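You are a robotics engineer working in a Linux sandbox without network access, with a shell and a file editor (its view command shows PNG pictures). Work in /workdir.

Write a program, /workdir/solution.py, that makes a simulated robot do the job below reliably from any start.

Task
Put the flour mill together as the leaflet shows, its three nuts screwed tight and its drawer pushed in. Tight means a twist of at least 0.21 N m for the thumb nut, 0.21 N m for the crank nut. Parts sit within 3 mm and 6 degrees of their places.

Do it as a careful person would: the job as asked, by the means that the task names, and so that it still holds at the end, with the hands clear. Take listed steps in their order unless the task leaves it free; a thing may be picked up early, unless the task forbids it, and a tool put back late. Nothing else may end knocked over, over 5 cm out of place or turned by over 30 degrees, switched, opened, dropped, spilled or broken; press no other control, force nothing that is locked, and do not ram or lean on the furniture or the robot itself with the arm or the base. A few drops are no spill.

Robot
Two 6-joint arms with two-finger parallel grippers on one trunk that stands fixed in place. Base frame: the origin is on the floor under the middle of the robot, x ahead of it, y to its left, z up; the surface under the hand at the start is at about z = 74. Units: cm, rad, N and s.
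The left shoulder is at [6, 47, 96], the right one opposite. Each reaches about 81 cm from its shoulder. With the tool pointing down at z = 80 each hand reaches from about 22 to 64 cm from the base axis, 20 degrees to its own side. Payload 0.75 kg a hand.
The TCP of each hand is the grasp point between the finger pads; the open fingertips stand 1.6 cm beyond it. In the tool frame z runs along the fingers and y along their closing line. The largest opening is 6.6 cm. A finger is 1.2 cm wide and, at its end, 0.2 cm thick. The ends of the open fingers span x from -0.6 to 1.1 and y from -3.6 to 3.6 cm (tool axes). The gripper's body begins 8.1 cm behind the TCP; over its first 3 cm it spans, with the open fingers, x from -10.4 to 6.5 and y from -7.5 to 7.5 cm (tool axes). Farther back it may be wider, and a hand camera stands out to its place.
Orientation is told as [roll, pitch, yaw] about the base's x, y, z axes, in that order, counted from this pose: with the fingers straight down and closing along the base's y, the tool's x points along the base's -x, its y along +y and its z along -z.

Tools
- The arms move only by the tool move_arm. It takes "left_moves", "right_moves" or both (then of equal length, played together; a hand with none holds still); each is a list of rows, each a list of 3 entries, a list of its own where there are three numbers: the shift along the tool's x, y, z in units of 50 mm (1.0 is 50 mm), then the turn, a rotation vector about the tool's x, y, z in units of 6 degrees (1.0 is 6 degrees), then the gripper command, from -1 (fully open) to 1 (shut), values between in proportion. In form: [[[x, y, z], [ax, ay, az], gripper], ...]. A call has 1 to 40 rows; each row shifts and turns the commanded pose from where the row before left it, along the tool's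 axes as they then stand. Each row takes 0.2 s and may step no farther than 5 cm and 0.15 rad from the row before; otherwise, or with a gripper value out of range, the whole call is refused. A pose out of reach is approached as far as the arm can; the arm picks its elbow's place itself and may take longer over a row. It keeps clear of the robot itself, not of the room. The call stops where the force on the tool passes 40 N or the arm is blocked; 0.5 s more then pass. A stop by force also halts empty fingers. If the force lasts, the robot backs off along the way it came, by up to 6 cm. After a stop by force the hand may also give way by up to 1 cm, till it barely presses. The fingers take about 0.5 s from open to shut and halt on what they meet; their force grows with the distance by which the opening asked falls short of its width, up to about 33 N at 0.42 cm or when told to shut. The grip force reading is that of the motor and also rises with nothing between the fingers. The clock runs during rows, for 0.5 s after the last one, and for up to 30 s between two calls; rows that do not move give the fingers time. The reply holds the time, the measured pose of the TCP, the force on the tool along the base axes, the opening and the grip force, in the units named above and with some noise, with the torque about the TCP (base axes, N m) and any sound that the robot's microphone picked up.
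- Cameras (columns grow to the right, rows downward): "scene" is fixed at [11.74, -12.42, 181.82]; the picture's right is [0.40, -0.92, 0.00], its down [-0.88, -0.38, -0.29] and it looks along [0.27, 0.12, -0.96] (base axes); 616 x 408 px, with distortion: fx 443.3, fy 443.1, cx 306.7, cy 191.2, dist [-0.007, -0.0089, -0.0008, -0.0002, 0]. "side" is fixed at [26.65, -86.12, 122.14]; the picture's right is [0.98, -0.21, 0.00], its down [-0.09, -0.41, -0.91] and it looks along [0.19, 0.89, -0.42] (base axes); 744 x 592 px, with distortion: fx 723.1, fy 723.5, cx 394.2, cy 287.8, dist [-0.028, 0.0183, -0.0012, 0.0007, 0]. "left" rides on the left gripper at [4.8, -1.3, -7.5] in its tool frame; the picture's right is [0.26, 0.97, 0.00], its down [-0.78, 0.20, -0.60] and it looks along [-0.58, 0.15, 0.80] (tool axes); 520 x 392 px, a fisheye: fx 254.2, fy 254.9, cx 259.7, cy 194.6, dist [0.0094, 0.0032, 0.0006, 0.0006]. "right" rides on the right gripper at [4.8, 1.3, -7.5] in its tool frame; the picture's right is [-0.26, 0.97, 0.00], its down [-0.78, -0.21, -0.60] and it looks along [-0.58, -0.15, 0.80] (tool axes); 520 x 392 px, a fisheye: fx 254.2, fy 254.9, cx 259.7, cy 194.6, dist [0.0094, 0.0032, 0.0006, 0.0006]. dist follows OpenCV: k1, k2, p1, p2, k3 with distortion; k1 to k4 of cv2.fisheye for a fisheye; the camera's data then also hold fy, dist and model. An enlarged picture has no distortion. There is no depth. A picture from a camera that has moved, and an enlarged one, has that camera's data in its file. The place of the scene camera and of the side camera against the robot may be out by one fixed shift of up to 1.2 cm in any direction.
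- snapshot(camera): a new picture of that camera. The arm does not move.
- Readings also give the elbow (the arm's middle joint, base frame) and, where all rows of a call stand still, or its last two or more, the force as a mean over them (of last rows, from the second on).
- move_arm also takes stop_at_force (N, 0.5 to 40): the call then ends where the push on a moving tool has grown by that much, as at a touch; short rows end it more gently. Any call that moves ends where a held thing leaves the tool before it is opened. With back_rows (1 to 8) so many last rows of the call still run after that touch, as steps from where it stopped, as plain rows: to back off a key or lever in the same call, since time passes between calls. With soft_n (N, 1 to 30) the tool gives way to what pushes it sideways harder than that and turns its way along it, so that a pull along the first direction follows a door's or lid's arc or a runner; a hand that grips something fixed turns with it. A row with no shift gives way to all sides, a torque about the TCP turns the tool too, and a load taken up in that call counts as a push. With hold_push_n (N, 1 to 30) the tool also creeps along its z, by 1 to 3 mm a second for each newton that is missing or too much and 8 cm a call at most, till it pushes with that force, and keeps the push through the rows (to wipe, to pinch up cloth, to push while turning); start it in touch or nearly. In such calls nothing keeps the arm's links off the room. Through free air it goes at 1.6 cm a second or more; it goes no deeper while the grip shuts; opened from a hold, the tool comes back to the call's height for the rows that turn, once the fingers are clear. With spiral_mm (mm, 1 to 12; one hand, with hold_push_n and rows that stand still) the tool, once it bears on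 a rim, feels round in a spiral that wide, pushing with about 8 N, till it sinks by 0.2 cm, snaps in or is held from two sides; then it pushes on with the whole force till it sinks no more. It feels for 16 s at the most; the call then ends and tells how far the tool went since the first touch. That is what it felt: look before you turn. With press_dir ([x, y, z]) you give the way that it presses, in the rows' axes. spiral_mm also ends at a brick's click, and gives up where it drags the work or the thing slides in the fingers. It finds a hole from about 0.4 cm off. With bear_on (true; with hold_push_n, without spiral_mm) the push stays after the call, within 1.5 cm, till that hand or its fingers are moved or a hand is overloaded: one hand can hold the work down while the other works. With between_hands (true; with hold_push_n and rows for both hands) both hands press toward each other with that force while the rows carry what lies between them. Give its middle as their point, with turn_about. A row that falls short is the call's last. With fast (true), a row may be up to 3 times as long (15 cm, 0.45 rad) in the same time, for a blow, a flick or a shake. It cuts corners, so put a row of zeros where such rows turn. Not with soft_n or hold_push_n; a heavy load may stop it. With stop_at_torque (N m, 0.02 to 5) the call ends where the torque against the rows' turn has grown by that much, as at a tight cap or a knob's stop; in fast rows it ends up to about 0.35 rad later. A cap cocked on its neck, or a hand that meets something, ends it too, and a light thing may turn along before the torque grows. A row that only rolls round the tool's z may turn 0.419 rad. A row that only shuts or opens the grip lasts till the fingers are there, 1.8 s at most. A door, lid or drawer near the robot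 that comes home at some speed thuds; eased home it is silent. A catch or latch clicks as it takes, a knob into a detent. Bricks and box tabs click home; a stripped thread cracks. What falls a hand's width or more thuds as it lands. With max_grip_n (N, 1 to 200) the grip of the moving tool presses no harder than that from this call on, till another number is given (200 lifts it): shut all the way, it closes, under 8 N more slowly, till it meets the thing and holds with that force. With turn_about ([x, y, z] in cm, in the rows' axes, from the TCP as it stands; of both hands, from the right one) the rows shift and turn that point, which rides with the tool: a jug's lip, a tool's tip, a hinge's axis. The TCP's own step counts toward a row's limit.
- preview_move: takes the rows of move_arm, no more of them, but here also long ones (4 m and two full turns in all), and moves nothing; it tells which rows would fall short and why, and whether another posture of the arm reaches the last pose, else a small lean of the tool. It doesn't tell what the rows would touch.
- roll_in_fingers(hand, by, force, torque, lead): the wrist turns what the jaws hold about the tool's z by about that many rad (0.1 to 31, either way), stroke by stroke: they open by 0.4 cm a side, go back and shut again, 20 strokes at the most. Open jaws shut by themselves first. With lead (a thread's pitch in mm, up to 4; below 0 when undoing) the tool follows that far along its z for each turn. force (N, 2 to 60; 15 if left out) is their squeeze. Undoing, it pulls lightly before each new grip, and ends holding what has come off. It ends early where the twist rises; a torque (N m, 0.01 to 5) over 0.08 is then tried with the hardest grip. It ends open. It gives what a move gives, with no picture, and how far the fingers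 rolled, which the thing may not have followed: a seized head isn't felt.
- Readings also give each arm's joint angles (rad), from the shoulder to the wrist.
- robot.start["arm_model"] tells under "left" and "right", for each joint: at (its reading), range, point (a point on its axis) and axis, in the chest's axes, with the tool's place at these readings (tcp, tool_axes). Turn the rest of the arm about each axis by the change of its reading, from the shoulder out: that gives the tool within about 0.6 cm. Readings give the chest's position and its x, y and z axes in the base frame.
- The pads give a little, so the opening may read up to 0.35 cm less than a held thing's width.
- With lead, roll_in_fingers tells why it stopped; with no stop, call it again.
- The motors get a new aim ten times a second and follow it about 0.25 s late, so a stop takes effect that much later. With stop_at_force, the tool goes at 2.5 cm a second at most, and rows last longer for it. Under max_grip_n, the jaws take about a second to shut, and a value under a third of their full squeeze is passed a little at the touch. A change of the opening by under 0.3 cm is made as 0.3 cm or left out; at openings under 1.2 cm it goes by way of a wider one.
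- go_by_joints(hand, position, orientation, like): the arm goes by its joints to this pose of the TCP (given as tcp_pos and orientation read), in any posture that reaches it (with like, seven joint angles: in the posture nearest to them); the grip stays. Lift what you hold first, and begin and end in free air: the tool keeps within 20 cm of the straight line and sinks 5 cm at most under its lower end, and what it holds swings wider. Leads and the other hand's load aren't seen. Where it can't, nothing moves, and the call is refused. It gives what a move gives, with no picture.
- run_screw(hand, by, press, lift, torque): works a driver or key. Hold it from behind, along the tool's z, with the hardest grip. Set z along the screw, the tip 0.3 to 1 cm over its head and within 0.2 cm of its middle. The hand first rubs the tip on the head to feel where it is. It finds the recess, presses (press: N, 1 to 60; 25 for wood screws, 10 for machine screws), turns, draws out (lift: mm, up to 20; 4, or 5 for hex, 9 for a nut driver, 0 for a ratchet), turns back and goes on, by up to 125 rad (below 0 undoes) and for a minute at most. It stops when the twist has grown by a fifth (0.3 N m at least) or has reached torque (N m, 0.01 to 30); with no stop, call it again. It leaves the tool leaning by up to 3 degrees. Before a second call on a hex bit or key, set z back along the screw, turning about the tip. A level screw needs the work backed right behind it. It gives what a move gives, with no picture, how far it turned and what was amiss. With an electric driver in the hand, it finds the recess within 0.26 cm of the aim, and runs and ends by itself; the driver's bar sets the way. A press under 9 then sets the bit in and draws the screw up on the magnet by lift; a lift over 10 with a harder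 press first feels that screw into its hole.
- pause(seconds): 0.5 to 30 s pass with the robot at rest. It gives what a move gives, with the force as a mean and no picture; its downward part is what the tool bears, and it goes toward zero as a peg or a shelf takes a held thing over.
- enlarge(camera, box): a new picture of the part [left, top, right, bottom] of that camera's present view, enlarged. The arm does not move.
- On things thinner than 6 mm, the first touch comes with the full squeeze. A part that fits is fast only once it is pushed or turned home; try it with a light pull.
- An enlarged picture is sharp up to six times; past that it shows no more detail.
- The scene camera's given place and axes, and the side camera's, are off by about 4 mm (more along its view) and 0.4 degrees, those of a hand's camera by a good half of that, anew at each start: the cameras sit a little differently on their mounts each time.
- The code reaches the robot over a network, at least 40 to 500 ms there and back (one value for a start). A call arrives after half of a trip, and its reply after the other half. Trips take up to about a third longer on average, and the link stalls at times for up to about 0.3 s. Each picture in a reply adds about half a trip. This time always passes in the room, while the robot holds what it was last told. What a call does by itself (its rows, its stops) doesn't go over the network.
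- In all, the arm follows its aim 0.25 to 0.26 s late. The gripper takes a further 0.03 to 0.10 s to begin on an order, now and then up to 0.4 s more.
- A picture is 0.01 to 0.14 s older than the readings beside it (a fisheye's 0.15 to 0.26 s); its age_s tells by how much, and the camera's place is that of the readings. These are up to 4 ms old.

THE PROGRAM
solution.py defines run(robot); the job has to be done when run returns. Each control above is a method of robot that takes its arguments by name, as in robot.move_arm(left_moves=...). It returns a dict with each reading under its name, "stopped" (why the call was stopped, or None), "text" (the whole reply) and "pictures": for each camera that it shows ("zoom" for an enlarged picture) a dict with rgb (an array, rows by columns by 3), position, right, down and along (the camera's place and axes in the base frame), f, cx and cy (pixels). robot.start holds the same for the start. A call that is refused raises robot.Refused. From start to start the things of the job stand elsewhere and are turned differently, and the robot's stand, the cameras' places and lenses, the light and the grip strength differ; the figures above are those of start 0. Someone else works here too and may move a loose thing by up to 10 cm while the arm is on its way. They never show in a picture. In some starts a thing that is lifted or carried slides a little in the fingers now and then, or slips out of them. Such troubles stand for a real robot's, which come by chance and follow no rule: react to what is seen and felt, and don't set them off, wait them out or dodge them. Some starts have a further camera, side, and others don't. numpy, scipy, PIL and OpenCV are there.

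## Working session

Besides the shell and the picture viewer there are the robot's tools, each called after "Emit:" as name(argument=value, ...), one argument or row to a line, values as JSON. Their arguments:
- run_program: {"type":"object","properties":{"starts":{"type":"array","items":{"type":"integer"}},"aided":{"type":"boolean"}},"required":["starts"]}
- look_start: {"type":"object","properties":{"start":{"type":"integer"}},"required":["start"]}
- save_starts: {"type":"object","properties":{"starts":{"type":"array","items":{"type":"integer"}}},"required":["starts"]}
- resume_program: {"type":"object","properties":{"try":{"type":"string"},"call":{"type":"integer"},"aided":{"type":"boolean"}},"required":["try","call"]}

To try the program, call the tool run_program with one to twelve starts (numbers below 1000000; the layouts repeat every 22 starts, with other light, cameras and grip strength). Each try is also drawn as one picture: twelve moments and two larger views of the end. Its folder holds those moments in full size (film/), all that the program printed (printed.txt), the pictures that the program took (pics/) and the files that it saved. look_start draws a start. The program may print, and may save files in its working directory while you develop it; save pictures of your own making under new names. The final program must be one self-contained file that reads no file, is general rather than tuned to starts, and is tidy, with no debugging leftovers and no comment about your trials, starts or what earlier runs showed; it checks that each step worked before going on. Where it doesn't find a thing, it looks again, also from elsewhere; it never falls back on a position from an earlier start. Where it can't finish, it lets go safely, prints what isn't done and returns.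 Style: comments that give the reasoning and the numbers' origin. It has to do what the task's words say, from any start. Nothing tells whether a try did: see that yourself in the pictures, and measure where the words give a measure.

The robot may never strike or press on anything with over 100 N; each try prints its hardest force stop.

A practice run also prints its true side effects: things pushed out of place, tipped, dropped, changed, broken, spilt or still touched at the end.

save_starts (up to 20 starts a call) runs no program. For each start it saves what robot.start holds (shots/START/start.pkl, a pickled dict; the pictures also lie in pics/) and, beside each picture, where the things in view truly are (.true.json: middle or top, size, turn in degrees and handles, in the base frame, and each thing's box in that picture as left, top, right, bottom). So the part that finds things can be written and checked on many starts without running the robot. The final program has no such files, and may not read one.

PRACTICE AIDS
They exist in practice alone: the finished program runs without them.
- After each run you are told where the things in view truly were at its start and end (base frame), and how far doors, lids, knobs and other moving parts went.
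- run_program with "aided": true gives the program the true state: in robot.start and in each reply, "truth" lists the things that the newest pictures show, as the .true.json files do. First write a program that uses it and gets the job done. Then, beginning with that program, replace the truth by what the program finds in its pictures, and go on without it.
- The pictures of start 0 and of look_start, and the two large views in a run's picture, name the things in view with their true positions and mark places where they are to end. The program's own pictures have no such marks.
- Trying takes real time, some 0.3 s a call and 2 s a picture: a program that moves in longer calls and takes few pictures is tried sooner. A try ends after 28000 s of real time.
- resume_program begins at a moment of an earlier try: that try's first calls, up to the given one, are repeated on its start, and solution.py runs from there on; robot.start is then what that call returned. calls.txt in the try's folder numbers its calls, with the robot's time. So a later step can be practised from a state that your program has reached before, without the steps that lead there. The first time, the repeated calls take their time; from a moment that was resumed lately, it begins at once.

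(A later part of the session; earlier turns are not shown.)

```bash
cd /workdir && cat src/60_world.py src/70_paths.py
```

```text
# ---------------------------------------------------------------------------
# Seeing: fitting the shapes to pictures, and keeping track of everything
# ---------------------------------------------------------------------------

def search(picture, points, directions, T, root):
    """The twist, within the prior whose root is given, at which the edges match the picture best.

    All shifts in the picture are tried at once, for a few steps along the two ways in which the
    prior changes the outline most.
    """
    pixels, normals = in_picture(picture, T, points, directions)
    flow = np.stack([pixel_slopes(picture, T, points, np.tile(axis, (len(points), 1))) @ root
                     for axis in np.eye(2)], 1)
    shift = flow.mean(0)
    spread = shift @ shift.T + np.eye(2)
    _, size, modes = np.linalg.svd(np.einsum("nk,nkj->nj", normals, flow - shift), full_matrices=False)
    size /= math.sqrt(len(points))
    reach = min(3.5 * math.sqrt(np.linalg.eigvalsh(spread)[1]), 0.6 * picture.width)
    if reach < 5 and size[0] < 1.5:
        return np.zeros(6), 1
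    shrink = int(np.clip(max(reach / 30, size[0] / 4, size[1] / 2) + 1, 1, max(1, pixels.std(0).min() / 6)))
    counts = [min(int(2.5 * s / (2.0 * shrink) + 0.5), most) for s, most in zip(size, (7, 2))]
    few = slice(None, None, len(points) // 200 + 1)
    best = -np.inf, None
    for a, b in itertools.product(*[np.linspace(-2.5, 2.5, 2 * n + 1) if n else (0,) for n in counts]):
        trial, turned = in_picture(picture, T @ twist(root @ (a * modes[0] + b * modes[1])), points, directions)
        trial += pixels.mean(0) - trial.mean(0)
        scores, steps = slide_scores(picture, trial[few], turned[few], reach, shrink)
        grid = np.stack(np.meshgrid(steps, steps), -1)
        scores = scores - 0.003 * (a * a + b * b + (grid @ np.linalg.inv(spread) * grid).sum(-1))
        if scores.max() > best[0]:
            best = scores.max(), trial + grid.reshape(-1, 2)[scores.argmax()]
    x = np.zeros(6)
    A = flow.reshape(-1, 6) / (shrink * math.sqrt(len(points) / 20))
    for _ in range(3):
        rest = best[1] - picture.project(apply(T @ twist(root @ x), points))
        x += np.linalg.solve(A.T @ A + np.eye(6), A.T @ rest.ravel() / (shrink * math.sqrt(len(points) / 20)) - x)
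    return root @ x, shrink


Match = collections.namedtuple("Match", "twist slopes surprise support oddness count")


def fit(picture, mesh, T, prior, screens):
    """Fit a mesh, expected at T in the camera's axes. None if too little of it is in view."""
    root = np.linalg.cholesky(prior + np.diag(sigmas(0.003, 0.01) ** 2))
    scale = picture.f / norm(apply(T, mesh.middle))          # pixels to the cm
    spacing = float(np.clip(0.1 * scale, 2.0, 5.0))
    points, directions = outline(picture, mesh, T, screens, spacing)
    if len(points) < 20:
        return None
    x, shrink = search(picture, points, directions, T, root)
    fine = max(0.8, 0.012 * scale)                           # the shapes are good to about 0.12 mm
    stiffness = np.linalg.inv(root @ root.T)
    for sigma in np.geomspace(max(2.0 * shrink, 2.2 * fine), fine, 4):
        start = T @ twist(x)
        points, directions = outline(picture, mesh, start, screens, spacing)
        if len(points) < 20:
            return None
        pixels, normals = in_picture(picture, start, points, directions)
        offsets, clearness = picture.edges_across(pixels, normals, max(4.0, 3 * sigma))
        J, change = pixel_slopes(picture, start, points, normals), np.zeros(6)
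        for _ in range(4):
            found, sure = snap(offsets, clearness, J @ change, sigma)
            # Neighbours err alike: all points together count as 30 independent ones at most.
            weights = sure * min(0.3, 30 / (sure.sum() + 1e-9)) / min(sigma, 2 * fine) ** 2
            H, g = J.T @ (J * weights[:, None]), J.T @ (weights * found)
            change = np.linalg.solve(H + stiffness, g - stiffness @ x)
        before, x = x, untwist(twist(x) @ twist(change))
    values, vectors = np.linalg.eigh(root.T @ H @ root)
    values = np.sqrt(np.maximum(values, 1e-9))
    A = (vectors * values).T @ np.linalg.inv(root)
    surprise = A @ (x - change) + (vectors / values).T @ root.T @ g
    return Match(x, A, surprise, float(sure.mean()), math.sqrt(x @ stiffness @ x), len(points))


def merit(match):
    """The share of the edges that were found, less a toll for a pose that is far from the expected one."""
    return match.support - 0.03 * max(0.0, match.oddness - 3.5)


class Thing(Frame):
    def __init__(self, belief, kind, mesh):
        super().__init__(belief, None, np.eye(4), np.ones(6))
        self.kind, self.mesh, self.cloud = kind, mesh, mesh.cloud(0.45)
        self.known = False
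        self.fell = False         # so it may lie on any side
        self.not_at = []          # poses at which a close look has not found it
        self.support = 0.0        # the share of its edges that the last picture showed
        self.tightness = 0.0      # of a nut


class Camera(Frame):
    def __init__(self, belief, name, data, arm=None):
        self.name, self.lens, self.arm = name, Picture(data), arm
        if arm:
            self.told = inverse(shifted(chain(arm.q)[0], arm.shoulder)) @ self.lens.told
            super().__init__(belief, arm, self.told, sigmas((0.16, 0.16, 0.3), 0.25))
        else:
            super().__init__(belief, None, self.lens.told, sigmas((0.6, 0.6, 0.9), 0.45))


ON_TABLE = sigmas((0.02, 0.02, 0.01), (0.05, 0.05, 0.1))


class World:
    def __init__(self, robot):
        self.robot, self.belief = robot, Belief()
        self.arms = [Arm(robot, self.belief, side) for side in ("left", "right")]
        self.cameras = {name: Camera(self.belief, name, data, next((a for a in self.arms if a.side == name), None))
                        for name, data in robot.start["pictures"].items()}
        self.things, self.base = [], None
        self.table = None                 # the hull of all that has been seen to stand on it
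        self.fence = np.zeros((0, 3))     # beyond it stand other people's things

    def add(self, kind, mesh):
        self.things.append(Thing(self.belief, kind, mesh))
        return self.things[-1]

    def absorb(self, part):
        """A part that sits for good becomes a piece of the mill."""
        self.base.mesh = self.base.mesh.joined(part.mesh, part.local)
        self.base.cloud = np.concatenate([self.base.cloud, apply(part.local, part.cloud)])
        self.things.remove(part)

    def all(self, kind):
        return [thing for thing in self.things if thing.kind == kind]

    def loose(self):
        return [thing for thing in self.things if thing.parent is None and KINDS[thing.kind].holds]

    def missing(self):
        return [thing for thing in self.things if not thing.known]

    def on_table(self, points, margin=2.0):
        return (points @ self.table.equations[:, :2].T + self.table.equations[:, 2]).max() < margin

    def other(self, arm):
        return self.arms[arm is self.arms[0]]

    def shoot(self, name, points=None, border=0.0):
        """A new picture; given points in the room, an enlargement of where they are (None if out of view)."""
        camera = self.cameras[name]
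        lens = camera.lens
        for arm in self.arms:
            arm.settle()
        if points is None:
            data = self.robot.snapshot(camera=name)["pictures"][name]
        else:
            seen = apply(inverse(camera.pose), points)
            pixels = lens.project(seen)
            inside = (seen[:, 2] > 0) & lens.holds(pixels, 0)
            if inside.sum() < 5:
                return None
            pad = border * lens.f / np.linalg.norm(seen[inside], axis=1).min() + 2
            low, high = pixels[inside].min(0) - pad, pixels[inside].max(0) + pad
            half = np.maximum((high - low) / 2, lens.height / 12)   # sharp up to six times
            box = np.clip([(low + high) / 2 - half, (low + high) / 2 + half], 0, (lens.width, lens.height))
            if lens.model == "fisheye" and half.max() > 150:  # hardly larger than the whole picture
                return self.shoot(name)
            data = self.robot.enlarge(camera=name, box=[int(round(v)) for v in box.ravel()])["pictures"]["zoom"]
        picture = Picture(data)
        picture.camera = camera
        if camera.arm:
            camera.arm.read(picture.told @ inverse(camera.told))
        return picture

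    def screens(self, camera, thing):
        """The triangles of all that may hide the thing, in the camera's axes."""
        view = inverse(camera.pose)
        middle = apply(view @ thing.pose, thing.mesh.middle)
        pieces = [(t.mesh, t.pose) for t in self.things if t.known and t is not thing]
        for arm in self.arms:
            pieces.append((finger_mesh(round(arm.gap, 2)), arm.pose))
            if arm is not camera.arm:
                pieces += [(arm.palm, arm.pose), (link_mesh(arm.q), pose(arm.shoulder))]
        triangles = [apply(view, SHELF.triangles)] if camera.pose[0, 3] < SHELF_X + 2 else [np.zeros((0, 3, 3))]
        for mesh, T in pieces:
            centre = apply(view @ T, mesh.middle)
            share = np.clip(centre @ middle / (middle @ middle), 0, 1)
            if norm(centre - share * middle) < mesh.radius + thing.mesh.radius + 2:
                triangles.append(apply(view @ T, mesh.triangles))
        return np.concatenate(triangles)

    def match(self, picture, thing, wider=None):
        T, J = thing.seen_from(picture.camera)
        prior = J @ self.belief.cov @ J.T
        if wider is not None:
            prior = prior + thing.wander(wider)
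        return fit(picture, thing.mesh, T, prior, self.screens(picture.camera, thing))

    def see(self, picture, thing, moves=()):
        """Take in what the picture shows of the thing. False if it is not there, None if out of view.

        `moves` are spreads, ever wider, by which it may have moved unseen. One of them is taken
        where it explains the picture clearly better.
        """
        best, moved = self.match(picture, thing) if picture else None, None
        if best is None:
            return None
        for spread in moves:
            if merit(best) > 0.68:    # as good as it gets
                break
            other = self.match(picture, thing, spread)
            if other and merit(other) > merit(best) + 0.05:
                best, moved = other, spread
        if merit(best) < 0.36:     # a glimpse of an edge proves nothing
            return False if best.count > 60 else None
        if moved is not None:
            thing.loosen(moved)
        self.accept(picture, thing, best)
        return True

    def accept(self, picture, thing, match):
        self.belief.update(match.slopes @ thing.seen_from(picture.camera)[1], match.surprise, np.eye(6))
        thing.support = match.support

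    def close_up(self, name, *things, border=0.8):
        return self.shoot(name, np.concatenate([apply(t.pose, t.cloud[::5]) for t in things]), border)

    def look(self, name, thing, moves=(), border=0.8):
        return self.see(self.close_up(name, thing, border=border), thing, moves)

    def set_camera(self, arm):
        """Learn how the hand's camera sits on its mount from where it sees the fingers."""
        camera = self.cameras[arm.side]
        for opening in (WIDEST, 3.0):
            arm.grip(opening)
            picture = self.shoot(arm.side, apply(arm.pose, block((-1, 1.3), (-opening / 2 - 0.7, opening / 2 + 0.7), (-1.5, 1.6))))
            T = inverse(camera.local)
            J = np.zeros((6, len(self.belief.cov)))
            J[:, camera.index] = -adjoint(camera.local)
            match = fit(picture, finger_mesh(round(arm.gap, 2), -2.5), T, J @ self.belief.cov @ J.T, None)
            if match and match.support > 0.3:
                self.belief.update(match.slopes @ J, match.surprise, np.eye(6))
# ---------------------------------------------------------------------------
# Keeping clear
# ---------------------------------------------------------------------------

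def link_spine(arm, q):
    """Points along forearm and wrist; the links lie within LINK_RADIUS of them."""
    T, points, _ = chain(q)
    return arm.shoulder + np.concatenate([np.linspace(points[2], points[3], 9), [apply(T, (0, 0, -17))]])


LINK_RADIUS = 4.2
BALL = unit([v for v in itertools.product((-1, 0, 1), repeat=3) if any(v)])


def off_shelf(points):
    """Half a centimetre is allowed for the error of its measures."""
    return float(np.hypot(np.maximum(points[:, 0] - SHELF_X, 0), np.maximum(points[:, 2] - SHELF_Z, 0)).min()) - 0.5


def body_cloud(arm, q, gap):
    T = arm.pose_at(q)
    return np.concatenate([apply(T, arm.palm_cloud), apply(T, finger_cloud(round(gap, 1))),
                           (link_spine(arm, q)[:, None] + LINK_RADIUS * BALL).reshape(-1, 3)])


class Space:
    """What one arm must keep clear of, as things stand now."""

    def __init__(self, world, arm, without=(), also=()):
        self.arm = arm
        clouds = [apply(t.pose, t.cloud) for t in world.things if t.known and t.parent is not arm and t not in without]
        other = world.other(arm)
        if other not in without:
            clouds.append(body_cloud(other, other.q, other.gap))
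        self.tree = cKDTree(np.concatenate([*clouds, *also, world.fence, [(0, 0, 0)]]))

    def room(self, points, most=4.0):
        return min(most, float(self.tree.query(points, distance_upper_bound=most)[0].min()))

    def hand_room(self, T, q, gap, load=None, most=4.0, low=0.0):
        """The least distance from the arm, and from its load (points in the tool's axes), to anything.

        Fingertips that are meant to go near what a part stands on are counted as `low` higher.
        """
        body = apply(T, self.arm.palm_cloud)
        fingers = finger_cloud(round(gap, 1))
        rest = apply(T, fingers) + np.outer(np.clip(1 + fingers[:, 2] / 1.5, 0, 1), low * UP)
        if load is not None:
            rest = np.concatenate([rest, apply(T, load)])
        hand, spine = np.concatenate([body, rest]), link_spine(self.arm, q)
        return min(self.room(hand, most), body[:, 2].min() - TABLE, 2 * (rest[:, 2].min() - TABLE) + 0.5, off_shelf(hand),
                   min(self.room(spine, most + LINK_RADIUS), off_shelf(spine)) - LINK_RADIUS)


def joint_line(a, b, pace=1.0):
    """Angles from a to b, in rows that at full pace move the tool by 3 cm and 0.13 rad at most."""
    J = joint_slopes((a + b) / 2) @ (b - a)
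    n = int(max(norm(J[:3]) / 3.0, norm(J[3:]) / 0.13, np.abs(b - a).max() / 0.13) / pace) + 1
    return list(np.linspace(a, b, n + 1)[1:])


def ways_out(arm, space, first, load):
    """Straight ways up, or back along the fingers and up, that lose no room: (length, list of angles, room)."""
    T, gap = arm.pose_at(first), arm.gap
    least = space.hand_room(T, first, gap, load)
    ways = [(0.0, [first], least)]
    inward = unit((arm.shoulder - T[:3, 3]) * (1, 1, 0))
    for direction, after in ((UP, UP), (UP, unit(UP + inward)), (-T[:3, 2], UP), (-T[:3, 2], unit(UP + inward))):
        path, here = [first], T
        for k in range(1, 15):
            here = shifted(here, 2.0 * (direction if k <= 3 else after))
            q = arm.angles_for(here, 0.05)
            room = space.hand_room(here, q, gap, load) if q is not None else -1
            if room < min(least - 0.25, 1.5) or room < 0.15:
                break
            path = path + [q]
            if k % 2 == 0 or k == 1:
                ways.append((2.0 * k, path, room))
    return ways


def route(world, arm, goal):
    """Angles that lead the arm and its load to the goal with room to spare."""
    space = Space(world, arm)
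    load = apply(arm.held.local, arm.held.cloud) if arm.held else None
    outs, ins = (ways_out(arm, space, q, load) for q in (arm.q, arm.need(goal)))
    pairs = sorted(itertools.product(outs, ins), key=lambda pair: pair[0][0] + pair[1][0])

    def clear(path, least):
        order = sorted(range(len(path)), key=lambda k: abs(k - len(path) / 2) % 4)
        return all(space.hand_room(arm.pose_at(path[k]), path[k], arm.gap, load, least + 0.1) >= least for k in order)

    def strains(path):
        return any(b[1] < a[1] and overload(b, arm.held) > overload(arm.q, arm.held) for a, b in zip(path, path[1:]))

    for (least, wary), over in itertools.product(((2.0, True), (2.0, False), (1.0, False), (0.4, False)), (False, True)):
        for (_, out, room_a), (_, into, room_b) in pairs:
            if min(room_a, room_b) < least:
                continue
            stops = [out[-1], into[-1]]
            if over:  # by way of a posture that is drawn in and up
                stops.insert(1, np.mean(stops, 0) + (0, -0.5, 0.15, 0, 0, 0))
            middle = [q for a, b in zip(stops, stops[1:]) for q in joint_line(a, b, least / 2)]     # slowly where it is narrow
            if not (wary and strains(middle)) and clear(middle, least):
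                return out[1:] + middle + into[-2::-1]
    raise NoWay(f"no clear way for the {arm.side} arm")


def travel(world, arm, goal):
    """Go to a pose in free air; the last stretch is slowed, so that the arm ends as in a short move."""
    path = route(world, arm, goal)
    before = path[-2] if len(path) > 1 else arm.q
    arm.follow(path[:-1] + [before + share * (path[-1] - before) for share in (0.55, 0.85, 1)])


def rest_pose(arm):
    """Drawn in at the arm's own side: clear of the other arm, and of the scene camera's view of the table."""
    return pose((23, 50 * arm.sign, 108), tool_axes(0.2 * arm.sign, 0))


def park(world, *arms):
    for arm in sorted(arms, key=lambda arm: -arm.pose[2, 3]):
        if norm(arm.pose[:3, 3] - rest_pose(arm)[:3, 3]) > 4:
            travel(world, arm, rest_pose(arm))
```

```bash
cd /workdir && cat src/75_parts.py src/80_hands.py
```

```text
# ---------------------------------------------------------------------------
# The parts, and how they are held
# ---------------------------------------------------------------------------

class Hold:
    """The tool's pose in a part's axes, the part's width between the pads, and a toll for a poorer hold."""

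    def __init__(self, hand, width, toll):
        self.hand, self.width, self.toll = hand, width, toll
        self.opening = min(width + 1.5, WIDEST)
        self.tips = apply(hand, block(FINGER[-1][1:3], (-self.opening / 2, self.opening / 2), (TIP,)))


def pinches(spot, width, tilts, headings=range(0, 360, 15)):
    """Holds across a part, the fingers' lowest corner level with `spot`.

    A tilted hand reaches farther, and its camera sees the part's foot; the best tilt comes first.
    The more it is tilted, the farther ahead the corner goes, or a round part would be squeezed out.
    """
    found = []
    for heading, tilt in itertools.product(headings, tilts):
        R = tool_axes(heading * DEG, tilt * DEG)
        corner = apply(flat(*spot, heading * DEG), (tilt / 70 - 0.49, 0, 0))
        found.append(Hold(pose(corner - R @ CORNER, R), width, 0.15 * tilts.index(tilt)))
    return found


def wall_pinches(swings):
    """The hopper is too wide for the hand: one finger goes inside its funnel, along the wall's slope."""
    found = []
    for roll, swing in itertools.product((90, -90), swings):
        R = tool_axes(0, 35.5 * DEG, roll * DEG) @ rot((0, swing * DEG, 0))
        found.append(Hold(pose((-3.28, 0, 3.4) - R @ PAD, R), 0.5, abs(swing) / 50))
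    return found


def grabs(spot, width, headings=(0,)):
    """Makeshift holds from all round, the fingertips `depth` beyond a spot; for a part that lies awkwardly."""
    found = []
    for heading, tilt, roll, depth in itertools.product(headings, range(0, 181, 10), (0, 180), (0.6, 0.25)):
        R = tool_axes(heading * DEG, tilt * DEG, roll * DEG)
        found.append(Hold(pose(spot - R @ (PAD_X, 0, TIP - depth), R), width, 2.2 - 2 * depth))
    return found


Kind = collections.namedtuple("Kind", "mesh fold holds makeshifts", defaults=((), ()))
ROUND = 24       # fold: in how many turns about its axis a part looks the same
KINDS = {
    "base": Kind(base_mesh, 1),
    "board": Kind(board_mesh, 2),
    "leaflet": Kind(leaflet_mesh, 1),
    "bushing": Kind(bushing_mesh, ROUND, pinches((0, 0, 1.17), 2.6, (35, 42, 25, 15), (0,)), grabs((0, 0, 1.17), 2.6)),
    "spindle": Kind(spindle_mesh, 4, pinches((0, 0, 7.8), 1.0, (42, 35, 50, 25)),
                    grabs((0, 0, 6.8), 1.0, range(0, 90, 10))),
    "burr": Kind(burr_mesh, 4, pinches((0, 0, 2.3), 2.4, (35, 42, 48)), grabs((0, 0, 2.75), 2.4, range(0, 90, 15))),
    "housing": Kind(housing_mesh, 2, pinches((0, 0, 2.6), 5.8, (42, 35, 48, 25, 12)),
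                    grabs((0, 0, 2.8), 5.8, range(0, 180, 15))),
    "hopper": Kind(hopper_mesh, ROUND, wall_pinches((0, 20, -20)), wall_pinches((35, -35)) + grabs((0, 0, 1.3), 5.36)),
    "spacer": Kind(spacer_mesh, ROUND, pinches((0, 0, 6.1), 1.6, (42, 35, 50, 25), (0,)), grabs((0, 0, 4.9), 1.6)),
    "bridge": Kind(bridge_mesh, 2, pinches((0, 0, 0.1), 3.0, (35, 25, 42, 15, 47), (0,))),
    # Held by its knob, the crank would pivot unless the fingers close about along its arm.
    "crank": Kind(crank_mesh, 1, pinches((2.3, 0, 1.0), 1.3, (30, 36, 22, 42, 12, 0), (0, 180)),
                  grabs((CRANK_ARM, 0, 4.6), 2.6, (60, 90, 120, 240, 270, 300))),
    "thumb nut": Kind(thumb_nut_mesh, ROUND, pinches((0.05, 0, 0.42), 2.7, (35, 42, 25, 15), (0,)),
                      grabs((0, 0, 0.72), 2.7)),
    "crank nut": Kind(crank_nut_mesh, 8, pinches((0.05, 0.02, 1.3), 2.9, (35, 42, 25, 15), (22.5,)),
                      grabs((0, 0, 1.6), 2.9, (0, 22.5))),
    "drawer": Kind(drawer_mesh, 1, pinches((0, -0.6, 2.9), 5.8, (35, 30, 25, 42, 12, 0), (90, 270)),
                   grabs((0, 0.5, 2.4), 5.8, (90, 270))
                   + [hold for x in (-1.5, 1.5) for hold in grabs((x, -3.425, 3.8), 0.77, (0, 180))]),
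}
HOVER = 6.0      # from this far back along the fingers the hand's camera has a part in the middle of its view


def is_toppled(T):
    return lean_of(T) > 12 * DEG


def turns(fold):
    return [k * 2 * math.pi / fold for k in range(fold)]


@functools.lru_cache(None)
def toppled_poses(kind):
    """How a part can lie other than on its foot: on those faces of its hull that are under its centre."""
    mesh, fold = KINDS[kind].mesh(), KINDS[kind].fold
    faces, centre = ConvexHull(mesh.triangles.reshape(-1, 3)).equations, mesh.cloud(0.2).mean(0)
    heights, found = -faces @ (*centre, 1), []
    for k in np.argsort(heights):
        down, lean = faces[k, :3], math.acos(np.clip(-faces[k, 2], -1, 1))
        steady = (faces @ (*centre + heights[k] * down, 1)).max() < 0.01 and heights[k] < heights.min() + 3.5
        on_foot = lean < 20 * DEG or lean > 160 * DEG and kind in ("spacer", "bridge")     # these have two
        # A part that is round, or nearly so, lies alike on all sides.
        alike = np.array([turn_z(turn) @ down for turn in turns(fold if fold < 4 else 72)])
        if steady and not on_foot and all((alike @ -T[2, :3]).max() < math.cos(12 * DEG) for T in found):
            R = rot(lean * unit(np.cross(down, -UP) + (1e-9, 0, 0)))
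            found.append(pose(-R @ mesh.middle * (1, 1, 0) - faces[k, 3] * UP, R))
    return found


def attitudes(thing, step, upright=True, toppled=False):
    """The poses of a thing that rests with its middle over the origin, about `step` rad apart."""
    fold = 2 if thing.kind == "base" else KINDS[thing.kind].fold      # from above the base's ends look alike
    rests = [pose(-thing.mesh.middle * (1, 1, 0))] * upright + (toppled_poses(thing.kind) if toppled else [])
    found = []
    for T in rests:
        period = 2 * math.pi if abs(T[2, 2]) < 0.99 else 0.1 * step if fold == ROUND else 2 * math.pi / fold - 0.01
        found += [flat(0, 0, 0, yaw) @ T for yaw in np.arange(0, period, step)]
    return found


def backed(T, by):
    return T @ pose((0, 0, -by))


def posture(arm, poses):
    """The angles for these poses and their comfort, 0 at best; None if one is out of reach."""
    if max(norm(backed(T, LINKS[2])[:3, 3] - arm.shoulder) for T in poses) > LINKS[:2].sum() + 2:
        return None
    path = []
    for T in poses:
        path.append(arm.angles_for(T))
        if path[-1] is None:
            return None
    q = np.array(path)
    elbow = q[:, 2].min()     # at 0.4 rad it has 1.2 cm of reach to spare
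    return -(3 * max(0.0, 0.7 - elbow) + 10 * max(0.0, 0.4 - elbow) + 3 * max(0.0, 0.7 - q[:, 4].min())
             + 0.2 * np.abs(q[:, 3]).max() ** 2 + 0.05 * np.abs(q[:, 5]).max() ** 2), path


def ease(space, poses, gap, found=None):
    """How well the hand fares in these poses: 0 at best, None where it cannot be."""
    found = found or posture(space.arm, poses)
    if not found:
        return None
    room = 2.0
    for T, q in zip(poses, found[1]):
        room = min(room, space.hand_room(T, q, gap, most=2.0, low=1.0))
        if room < 0.45:
            return None
    return found[0] - (2.0 - room) ** 2 / 2


def clear_of(mesh, holds):
    """Those of the holds at which the open hand is clear of the rest of the part."""
    own = cKDTree(mesh.cloud(0.3))
    palm = np.concatenate([palm_mesh(side).cloud(0.8) for side in (1.3, -1.3)])
    return [hold for hold in holds
            if all(own.query(apply(hold.hand, cloud), distance_upper_bound=1)[0].min() > room
                   for cloud, room in ((finger_cloud(hold.opening), 0.25), (palm, 0.6)))]


@functools.lru_cache(None)
def holds_of(kind, makeshift=False):
    if makeshift:
        return holds_of(kind) + clear_of(KINDS[kind].mesh(), KINDS[kind].makeshifts)
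    return clear_of(KINDS[kind].mesh(), KINDS[kind].holds)


def options(space, thing, T, holds, clear, fold=None):
    """For each hold, the best ease of it where the part has the pose T, and the part's turn for that.

    The hand has to come from above, along its fingers, and to carry the part along the shift `clear`.
    """
    turned = [(turn, spun(T, turn)) for turn in turns(fold or KINDS[thing.kind].fold)]
    floor = apply(T, thing.cloud)[:, 2].min() + 0.12 if is_toppled(T) else -np.inf
    found = {}
    for hold in holds:
        ways = []
        for turn, part in turned:
            hand = part @ hold.hand
            if hand[2, 2] < -0.45 and apply(part, hold.tips)[:, 2].min() > floor:
                poses = [shifted(hand, clear), hand, backed(hand, HOVER), backed(hand, HOVER / 2), shifted(hand, clear / 2)]
                angles = posture(space.arm, poses)
                strain = overload(angles[1][0], thing) if angles else np.inf
                if strain < 0.8:
                    ways.append(((angles[0] - 3 * strain, angles[1]), poses, turn))
        for angles, poses, turn in sorted(ways, key=lambda way: -way[0][0]):
            if hold in found and found[hold][0] >= angles[0] - hold.toll:     # the rest cannot be better
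                break
            worth = ease(space, poses, hold.opening, angles)
            if worth is not None and space.hand_room(poses[1], angles[1][1], hold.width, low=1.0) > 0.45:     # also when shut
                found[hold] = max(found.get(hold, (-np.inf,)), (worth - hold.toll, turn))
    return found
# ---------------------------------------------------------------------------
# Taking a part, and putting it in its place
# ---------------------------------------------------------------------------

# By how much a part may have moved unseen, a little or much: in the fingers, or over the table.
SLID = (sigmas(0.12, 2), sigmas(0.5, 8))
PUSHED = (sigmas((0.3, 0.3, 0.01), (0.05, 0.05, 4)), sigmas((1.5, 1.5, 0.01), (0.05, 0.05, 15)))
TUMBLED = sigmas(0.6, 12)      # a part that has fallen may lean on something
LIFT = 3.0 * UP      # frees a part from its peg or hole on the board


def slips(arm):
    """The ways in which a held part may have slid: most readily it sinks, or pivots about the line between the pads."""
    A = adjoint(inverse(arm.held.local) @ pose(PAD))
    pivoted = A @ np.diag(sigmas((0.1, 0.03, 0.1), (1.5, 8, 1.5)) ** 2) @ A.T
    return SLID[0], sigmas((0.1, 0.1, 1.2), 2), pivoted, SLID[1]


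def survey(world, arm, within=34):
    """The hand camera's whole view. The things in it tell where the hand truly is."""
    picture = world.shoot(arm.side)
    near = [t for t in world.things if t.known and t.parent is None and norm(t.pose[:3, 3] - arm.pose[:3, 3]) < within]
    return picture, {t: world.see(picture, t, PUSHED[:1]) for t in sorted(near, key=lambda t: -t.mesh.radius)}


def inspect(world, arm, thing, border=0.8):
    """Have a close look at a thing that is not in the hand; if it is on the mill, at the mill first."""
    picture = world.close_up(arm.side, thing, border=border)
    if thing.parent is None:
        return world.see(picture, thing, PUSHED + (TUMBLED,) * thing.fell)
    world.see(picture, world.base, PUSHED[:1])
    return world.see(picture, thing, SLID)


def confirm(world, arm, thing, border=0.8, may_hide=False):
    seen = inspect(world, arm, thing, border)
    if seen is False or seen is None and not may_hide:
        thing.known = False
        thing.not_at.append(thing.pose)
        raise Trouble(f"the {thing.kind} is not where it was")


def close_in(arm, goal, within=0.1):
    for _ in range(4):
        way = arm.miss(goal, PAD)[:3]
        if norm(way) < within:
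            break
        arm.inch(way, PAD)


def reach_for(world, arm, thing, hold):
    """Bring the open fingers around a thing."""
    arm.grip(hold.opening)
    travel(world, arm, backed(thing.pose @ hold.hand, HOVER))
    survey(world, arm)
    confirm(world, arm, thing, 1.5, may_hide=True)
    goal = thing.pose @ hold.hand
    if Space(world, arm, (thing,)).hand_room(goal, arm.need(goal), hold.opening, low=1.0) < 0.15:
        raise Trouble(f"the {thing.kind} is nearer to its neighbours than it was")
    arm.follow(arm.line(backed(goal, 2.0)))
    confirm(world, arm, thing)
    arm.follow(arm.line(backed(thing.pose @ hold.hand, 0.6), 0.5))
    close_in(arm, thing.pose @ hold.hand)


def has_width(arm, width):
    """The pads give, so the opening may read up to 0.35 cm less than the width."""
    return -0.38 < arm.gap - width < 0.3


def shut_on(arm, thing, width):
    opening = arm.opening
    arm.grip(0)
    if not has_width(arm, width):
        arm.grip(opening)
        raise Trouble(f"the fingers missed the {thing.kind}")


def pick(world, arm, thing, hold, lift=LIFT):
    reach_for(world, arm, thing, hold)
    shut_on(arm, thing, hold.width)
    thing.hang_on(arm)
    thing.loosen(SLID[0])
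    arm.held, thing.not_at = thing, []
    arm.follow(arm.line(shifted(arm.pose, lift), 0.6), free=False)
    if not world.look(arm.side, thing, slips(arm)):
        raise Trouble(f"the {thing.kind} is not seen in the hand")


def withdraw(arm, opening):
    arm.grip(opening)
    arm.follow(arm.line(backed(arm.pose, 3.0), 0.6), free=False)


def let_go(world, arm, parent):
    """Open the fingers and draw them back; True if the part is then seen."""
    thing, arm.held = arm.held, None
    thing.hang_on(parent)
    thing.loosen(SLID[0])
    withdraw(arm, arm.gap + 1.6)
    return inspect(world, arm, thing)


class Way:
    """The straight way on which a held part comes to its seat, a pose in the base's axes.

    Heights are counted from the seat along the z of `axes`, which is up for all but the drawer.
    Above the height `clear` the part is in free air. `nose` is the point of the part that goes first.
    """

    def __init__(self, world, arm, seat, axes, clear, nose=(0, 0, 0)):
        self.world, self.arm, self.held, self.seat, self.axes, self.clear = world, arm, arm.held, seat, axes, clear
        self.nose, self.aside = nose, np.zeros(3)
        # The longest step and the hardest push. The table bears a push from above; one from the side would shove the mill.
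        self.pace = (1.5, 6.0) if self.frame[2, 2] > 0.9 else (0.45, 1.5)

    @property
    def frame(self):
        return self.world.base.pose @ self.seat @ self.axes

    def part_at(self, height, aside=0.0):
        x, y, turn = self.aside + aside
        return self.frame @ flat(x, y, height, turn) @ inverse(self.axes)

    def hand_at(self, height, aside=0.0):
        return self.part_at(height, aside) @ inverse(self.held.local)

    @property
    def offset(self):
        return untwist(inverse(self.part_at(0) @ self.axes) @ self.held.pose @ self.axes)

    @property
    def height(self):
        return self.offset[2]

    def is_open(self, *heights):
        """Whether the hand, as it holds the part now, can be at these heights."""
        space = Space(self.world, self.arm)
        poses = [self.hand_at(height) for height in heights]
        path = [self.arm.angles_for(T, 0.05) for T in poses]
        return all(q is not None and space.hand_room(T, q, self.arm.gap, low=1.0) > 0.3 for T, q in zip(poses, path))

    def along(self, path, free=False, push=0.0):
        self.arm.follow(path, free, -push * self.frame[:3, 2], self.held.local[:3, 3])

    def go(self, height, push=0.0):
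        self.along(self.arm.line(self.hand_at(height), 0.6), height > self.clear and not push, push)

    def inch(self, height):
        if norm(self.offset[3:]) > 1.0 * DEG:  # shifts alone let the hand's tilt drift
            return self.go(height)
        self.arm.inch(apply(self.part_at(height), self.nose) - apply(self.held.pose, self.nose),
                      apply(self.held.local, self.nose), height > self.clear, self.frame[:3, 2])

    def sink(self, low, step, most):
        """Lower the part to this height, pushing with up to `most` N; False where it is held up."""
        push = 0.0
        while self.height > low + 0.1:
            before = self.height
            goal = max(before - step, low - 0.15)
            if push or before - goal > 0.5:
                self.go(goal, push=push)
            else:
                self.inch(goal)
            note('      sink %.2f -> %.2f push %.0f' % (before, goal, push), self.offset[:3], self.offset[3:] / DEG, self.arm.reply[self.arm.side + "_ft_force"])
            if norm(self.offset[:2]) > 1.0:
                raise Trouble(f"the {self.held.kind} is forced off its way")
            share = (before - self.height) / (before - goal)
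            if share < 0.3 and push >= most:
                return False
            push = push + 1.5 if share < 0.3 else max(0.0, push - 3.0) if share > 0.9 else push
        return True

    def wiggle(self, reach, turn):
        """Rub the part about on what holds it up; True if it has sunk."""
        before, t = self.height, np.linspace(0, 2 * math.pi, 25)[1:]
        asides = np.c_[reach * np.sin(3 * t), reach * np.sin(4 * t), turn * np.sin(2 * t)]
        self.along([self.arm.need(self.hand_at(before - 0.1, aside)) for aside in asides], push=2.0)
        note('      wiggle', self.offset[:3], self.offset[3:] / DEG)
        return self.height < before - 0.2

    def sight(self, gate):
        """Look at the held part and at the mill, near where they meet."""
        world, held = self.world, self.held
        spots = np.concatenate([apply(held.pose, held.cloud[::5]),
                                apply(self.part_at(gate), block((-1, 1), (-1, 1), (-1, 0)))])
        picture = world.shoot(self.arm.side, spots, 0.6)
        held.loosen(sigmas(0.02, 0.3))
        if not world.see(picture, held, slips(self.arm)):
            raise Trouble(f"the {held.kind} is not seen in the hand")
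        world.see(picture, world.base, PUSHED[:1])
        for thing in world.all("spindle"):
            if thing.parent is world.base:
                world.see(picture, thing)

    def approach(self, gate, lead):
        """Come from anywhere to 1 cm before the first narrow place."""
        world, arm = self.world, self.arm
        travel(world, arm, self.hand_at(gate + lead))
        if survey(world, arm)[1].get(world.base) is False:
            confirm(world, arm, world.base)
        self.sight(gate)
        self.go(gate + 1.0)


# Where a part is held up again and again, the aim is moved about by a little (cm, cm, rad).
DITHER = [(0, 0, 0), (0.07, 0, 0.05), (-0.07, 0, -0.05), (0, 0.07, 0), (0, -0.07, 0.09), (0.14, 0, -0.09),
          (-0.14, 0, 0), (0, 0.14, 0.05), (0, -0.14, -0.05)]


def edge_down(way, gate):
    """Look from just above a narrow place, and close in on it."""
    way.sight(gate)
    for _ in range(2):
        if way.height > gate + 0.4:
            way.inch(max(way.height - 0.35, gate + 0.2))
            note('      over', way.offset[:3], way.offset[3:] / DEG)


def work_down(way, low, step, most):
    """Lower the part to this height. Where it is held up: wiggle it, or lift it, look and try again."""
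    for aside in DITHER:
        if way.sink(low, step, most) or way.wiggle(0.15, 0.07) and way.sink(low, step, most):
            way.aside = np.zeros(3)
            return
        stop, way.aside = way.height, np.array(aside)
        note('   blocked at', stop)
        way.go(stop + 1.2)
        way.go(stop + 0.8)
        edge_down(way, stop)
    raise Trouble(f"the {way.held.kind} does not go on")


def pass_gates(way, gates):
    """Bring the part through its gates, the heights at which its foot meets a narrow place."""
    for gate in gates:
        if way.height > gate - 0.3:
            note('  gate', gate)
            work_down(way, gate + 0.9, *way.pace)
            edge_down(way, gate)
            work_down(way, gate - 0.3, 0.3, 1.5)
```

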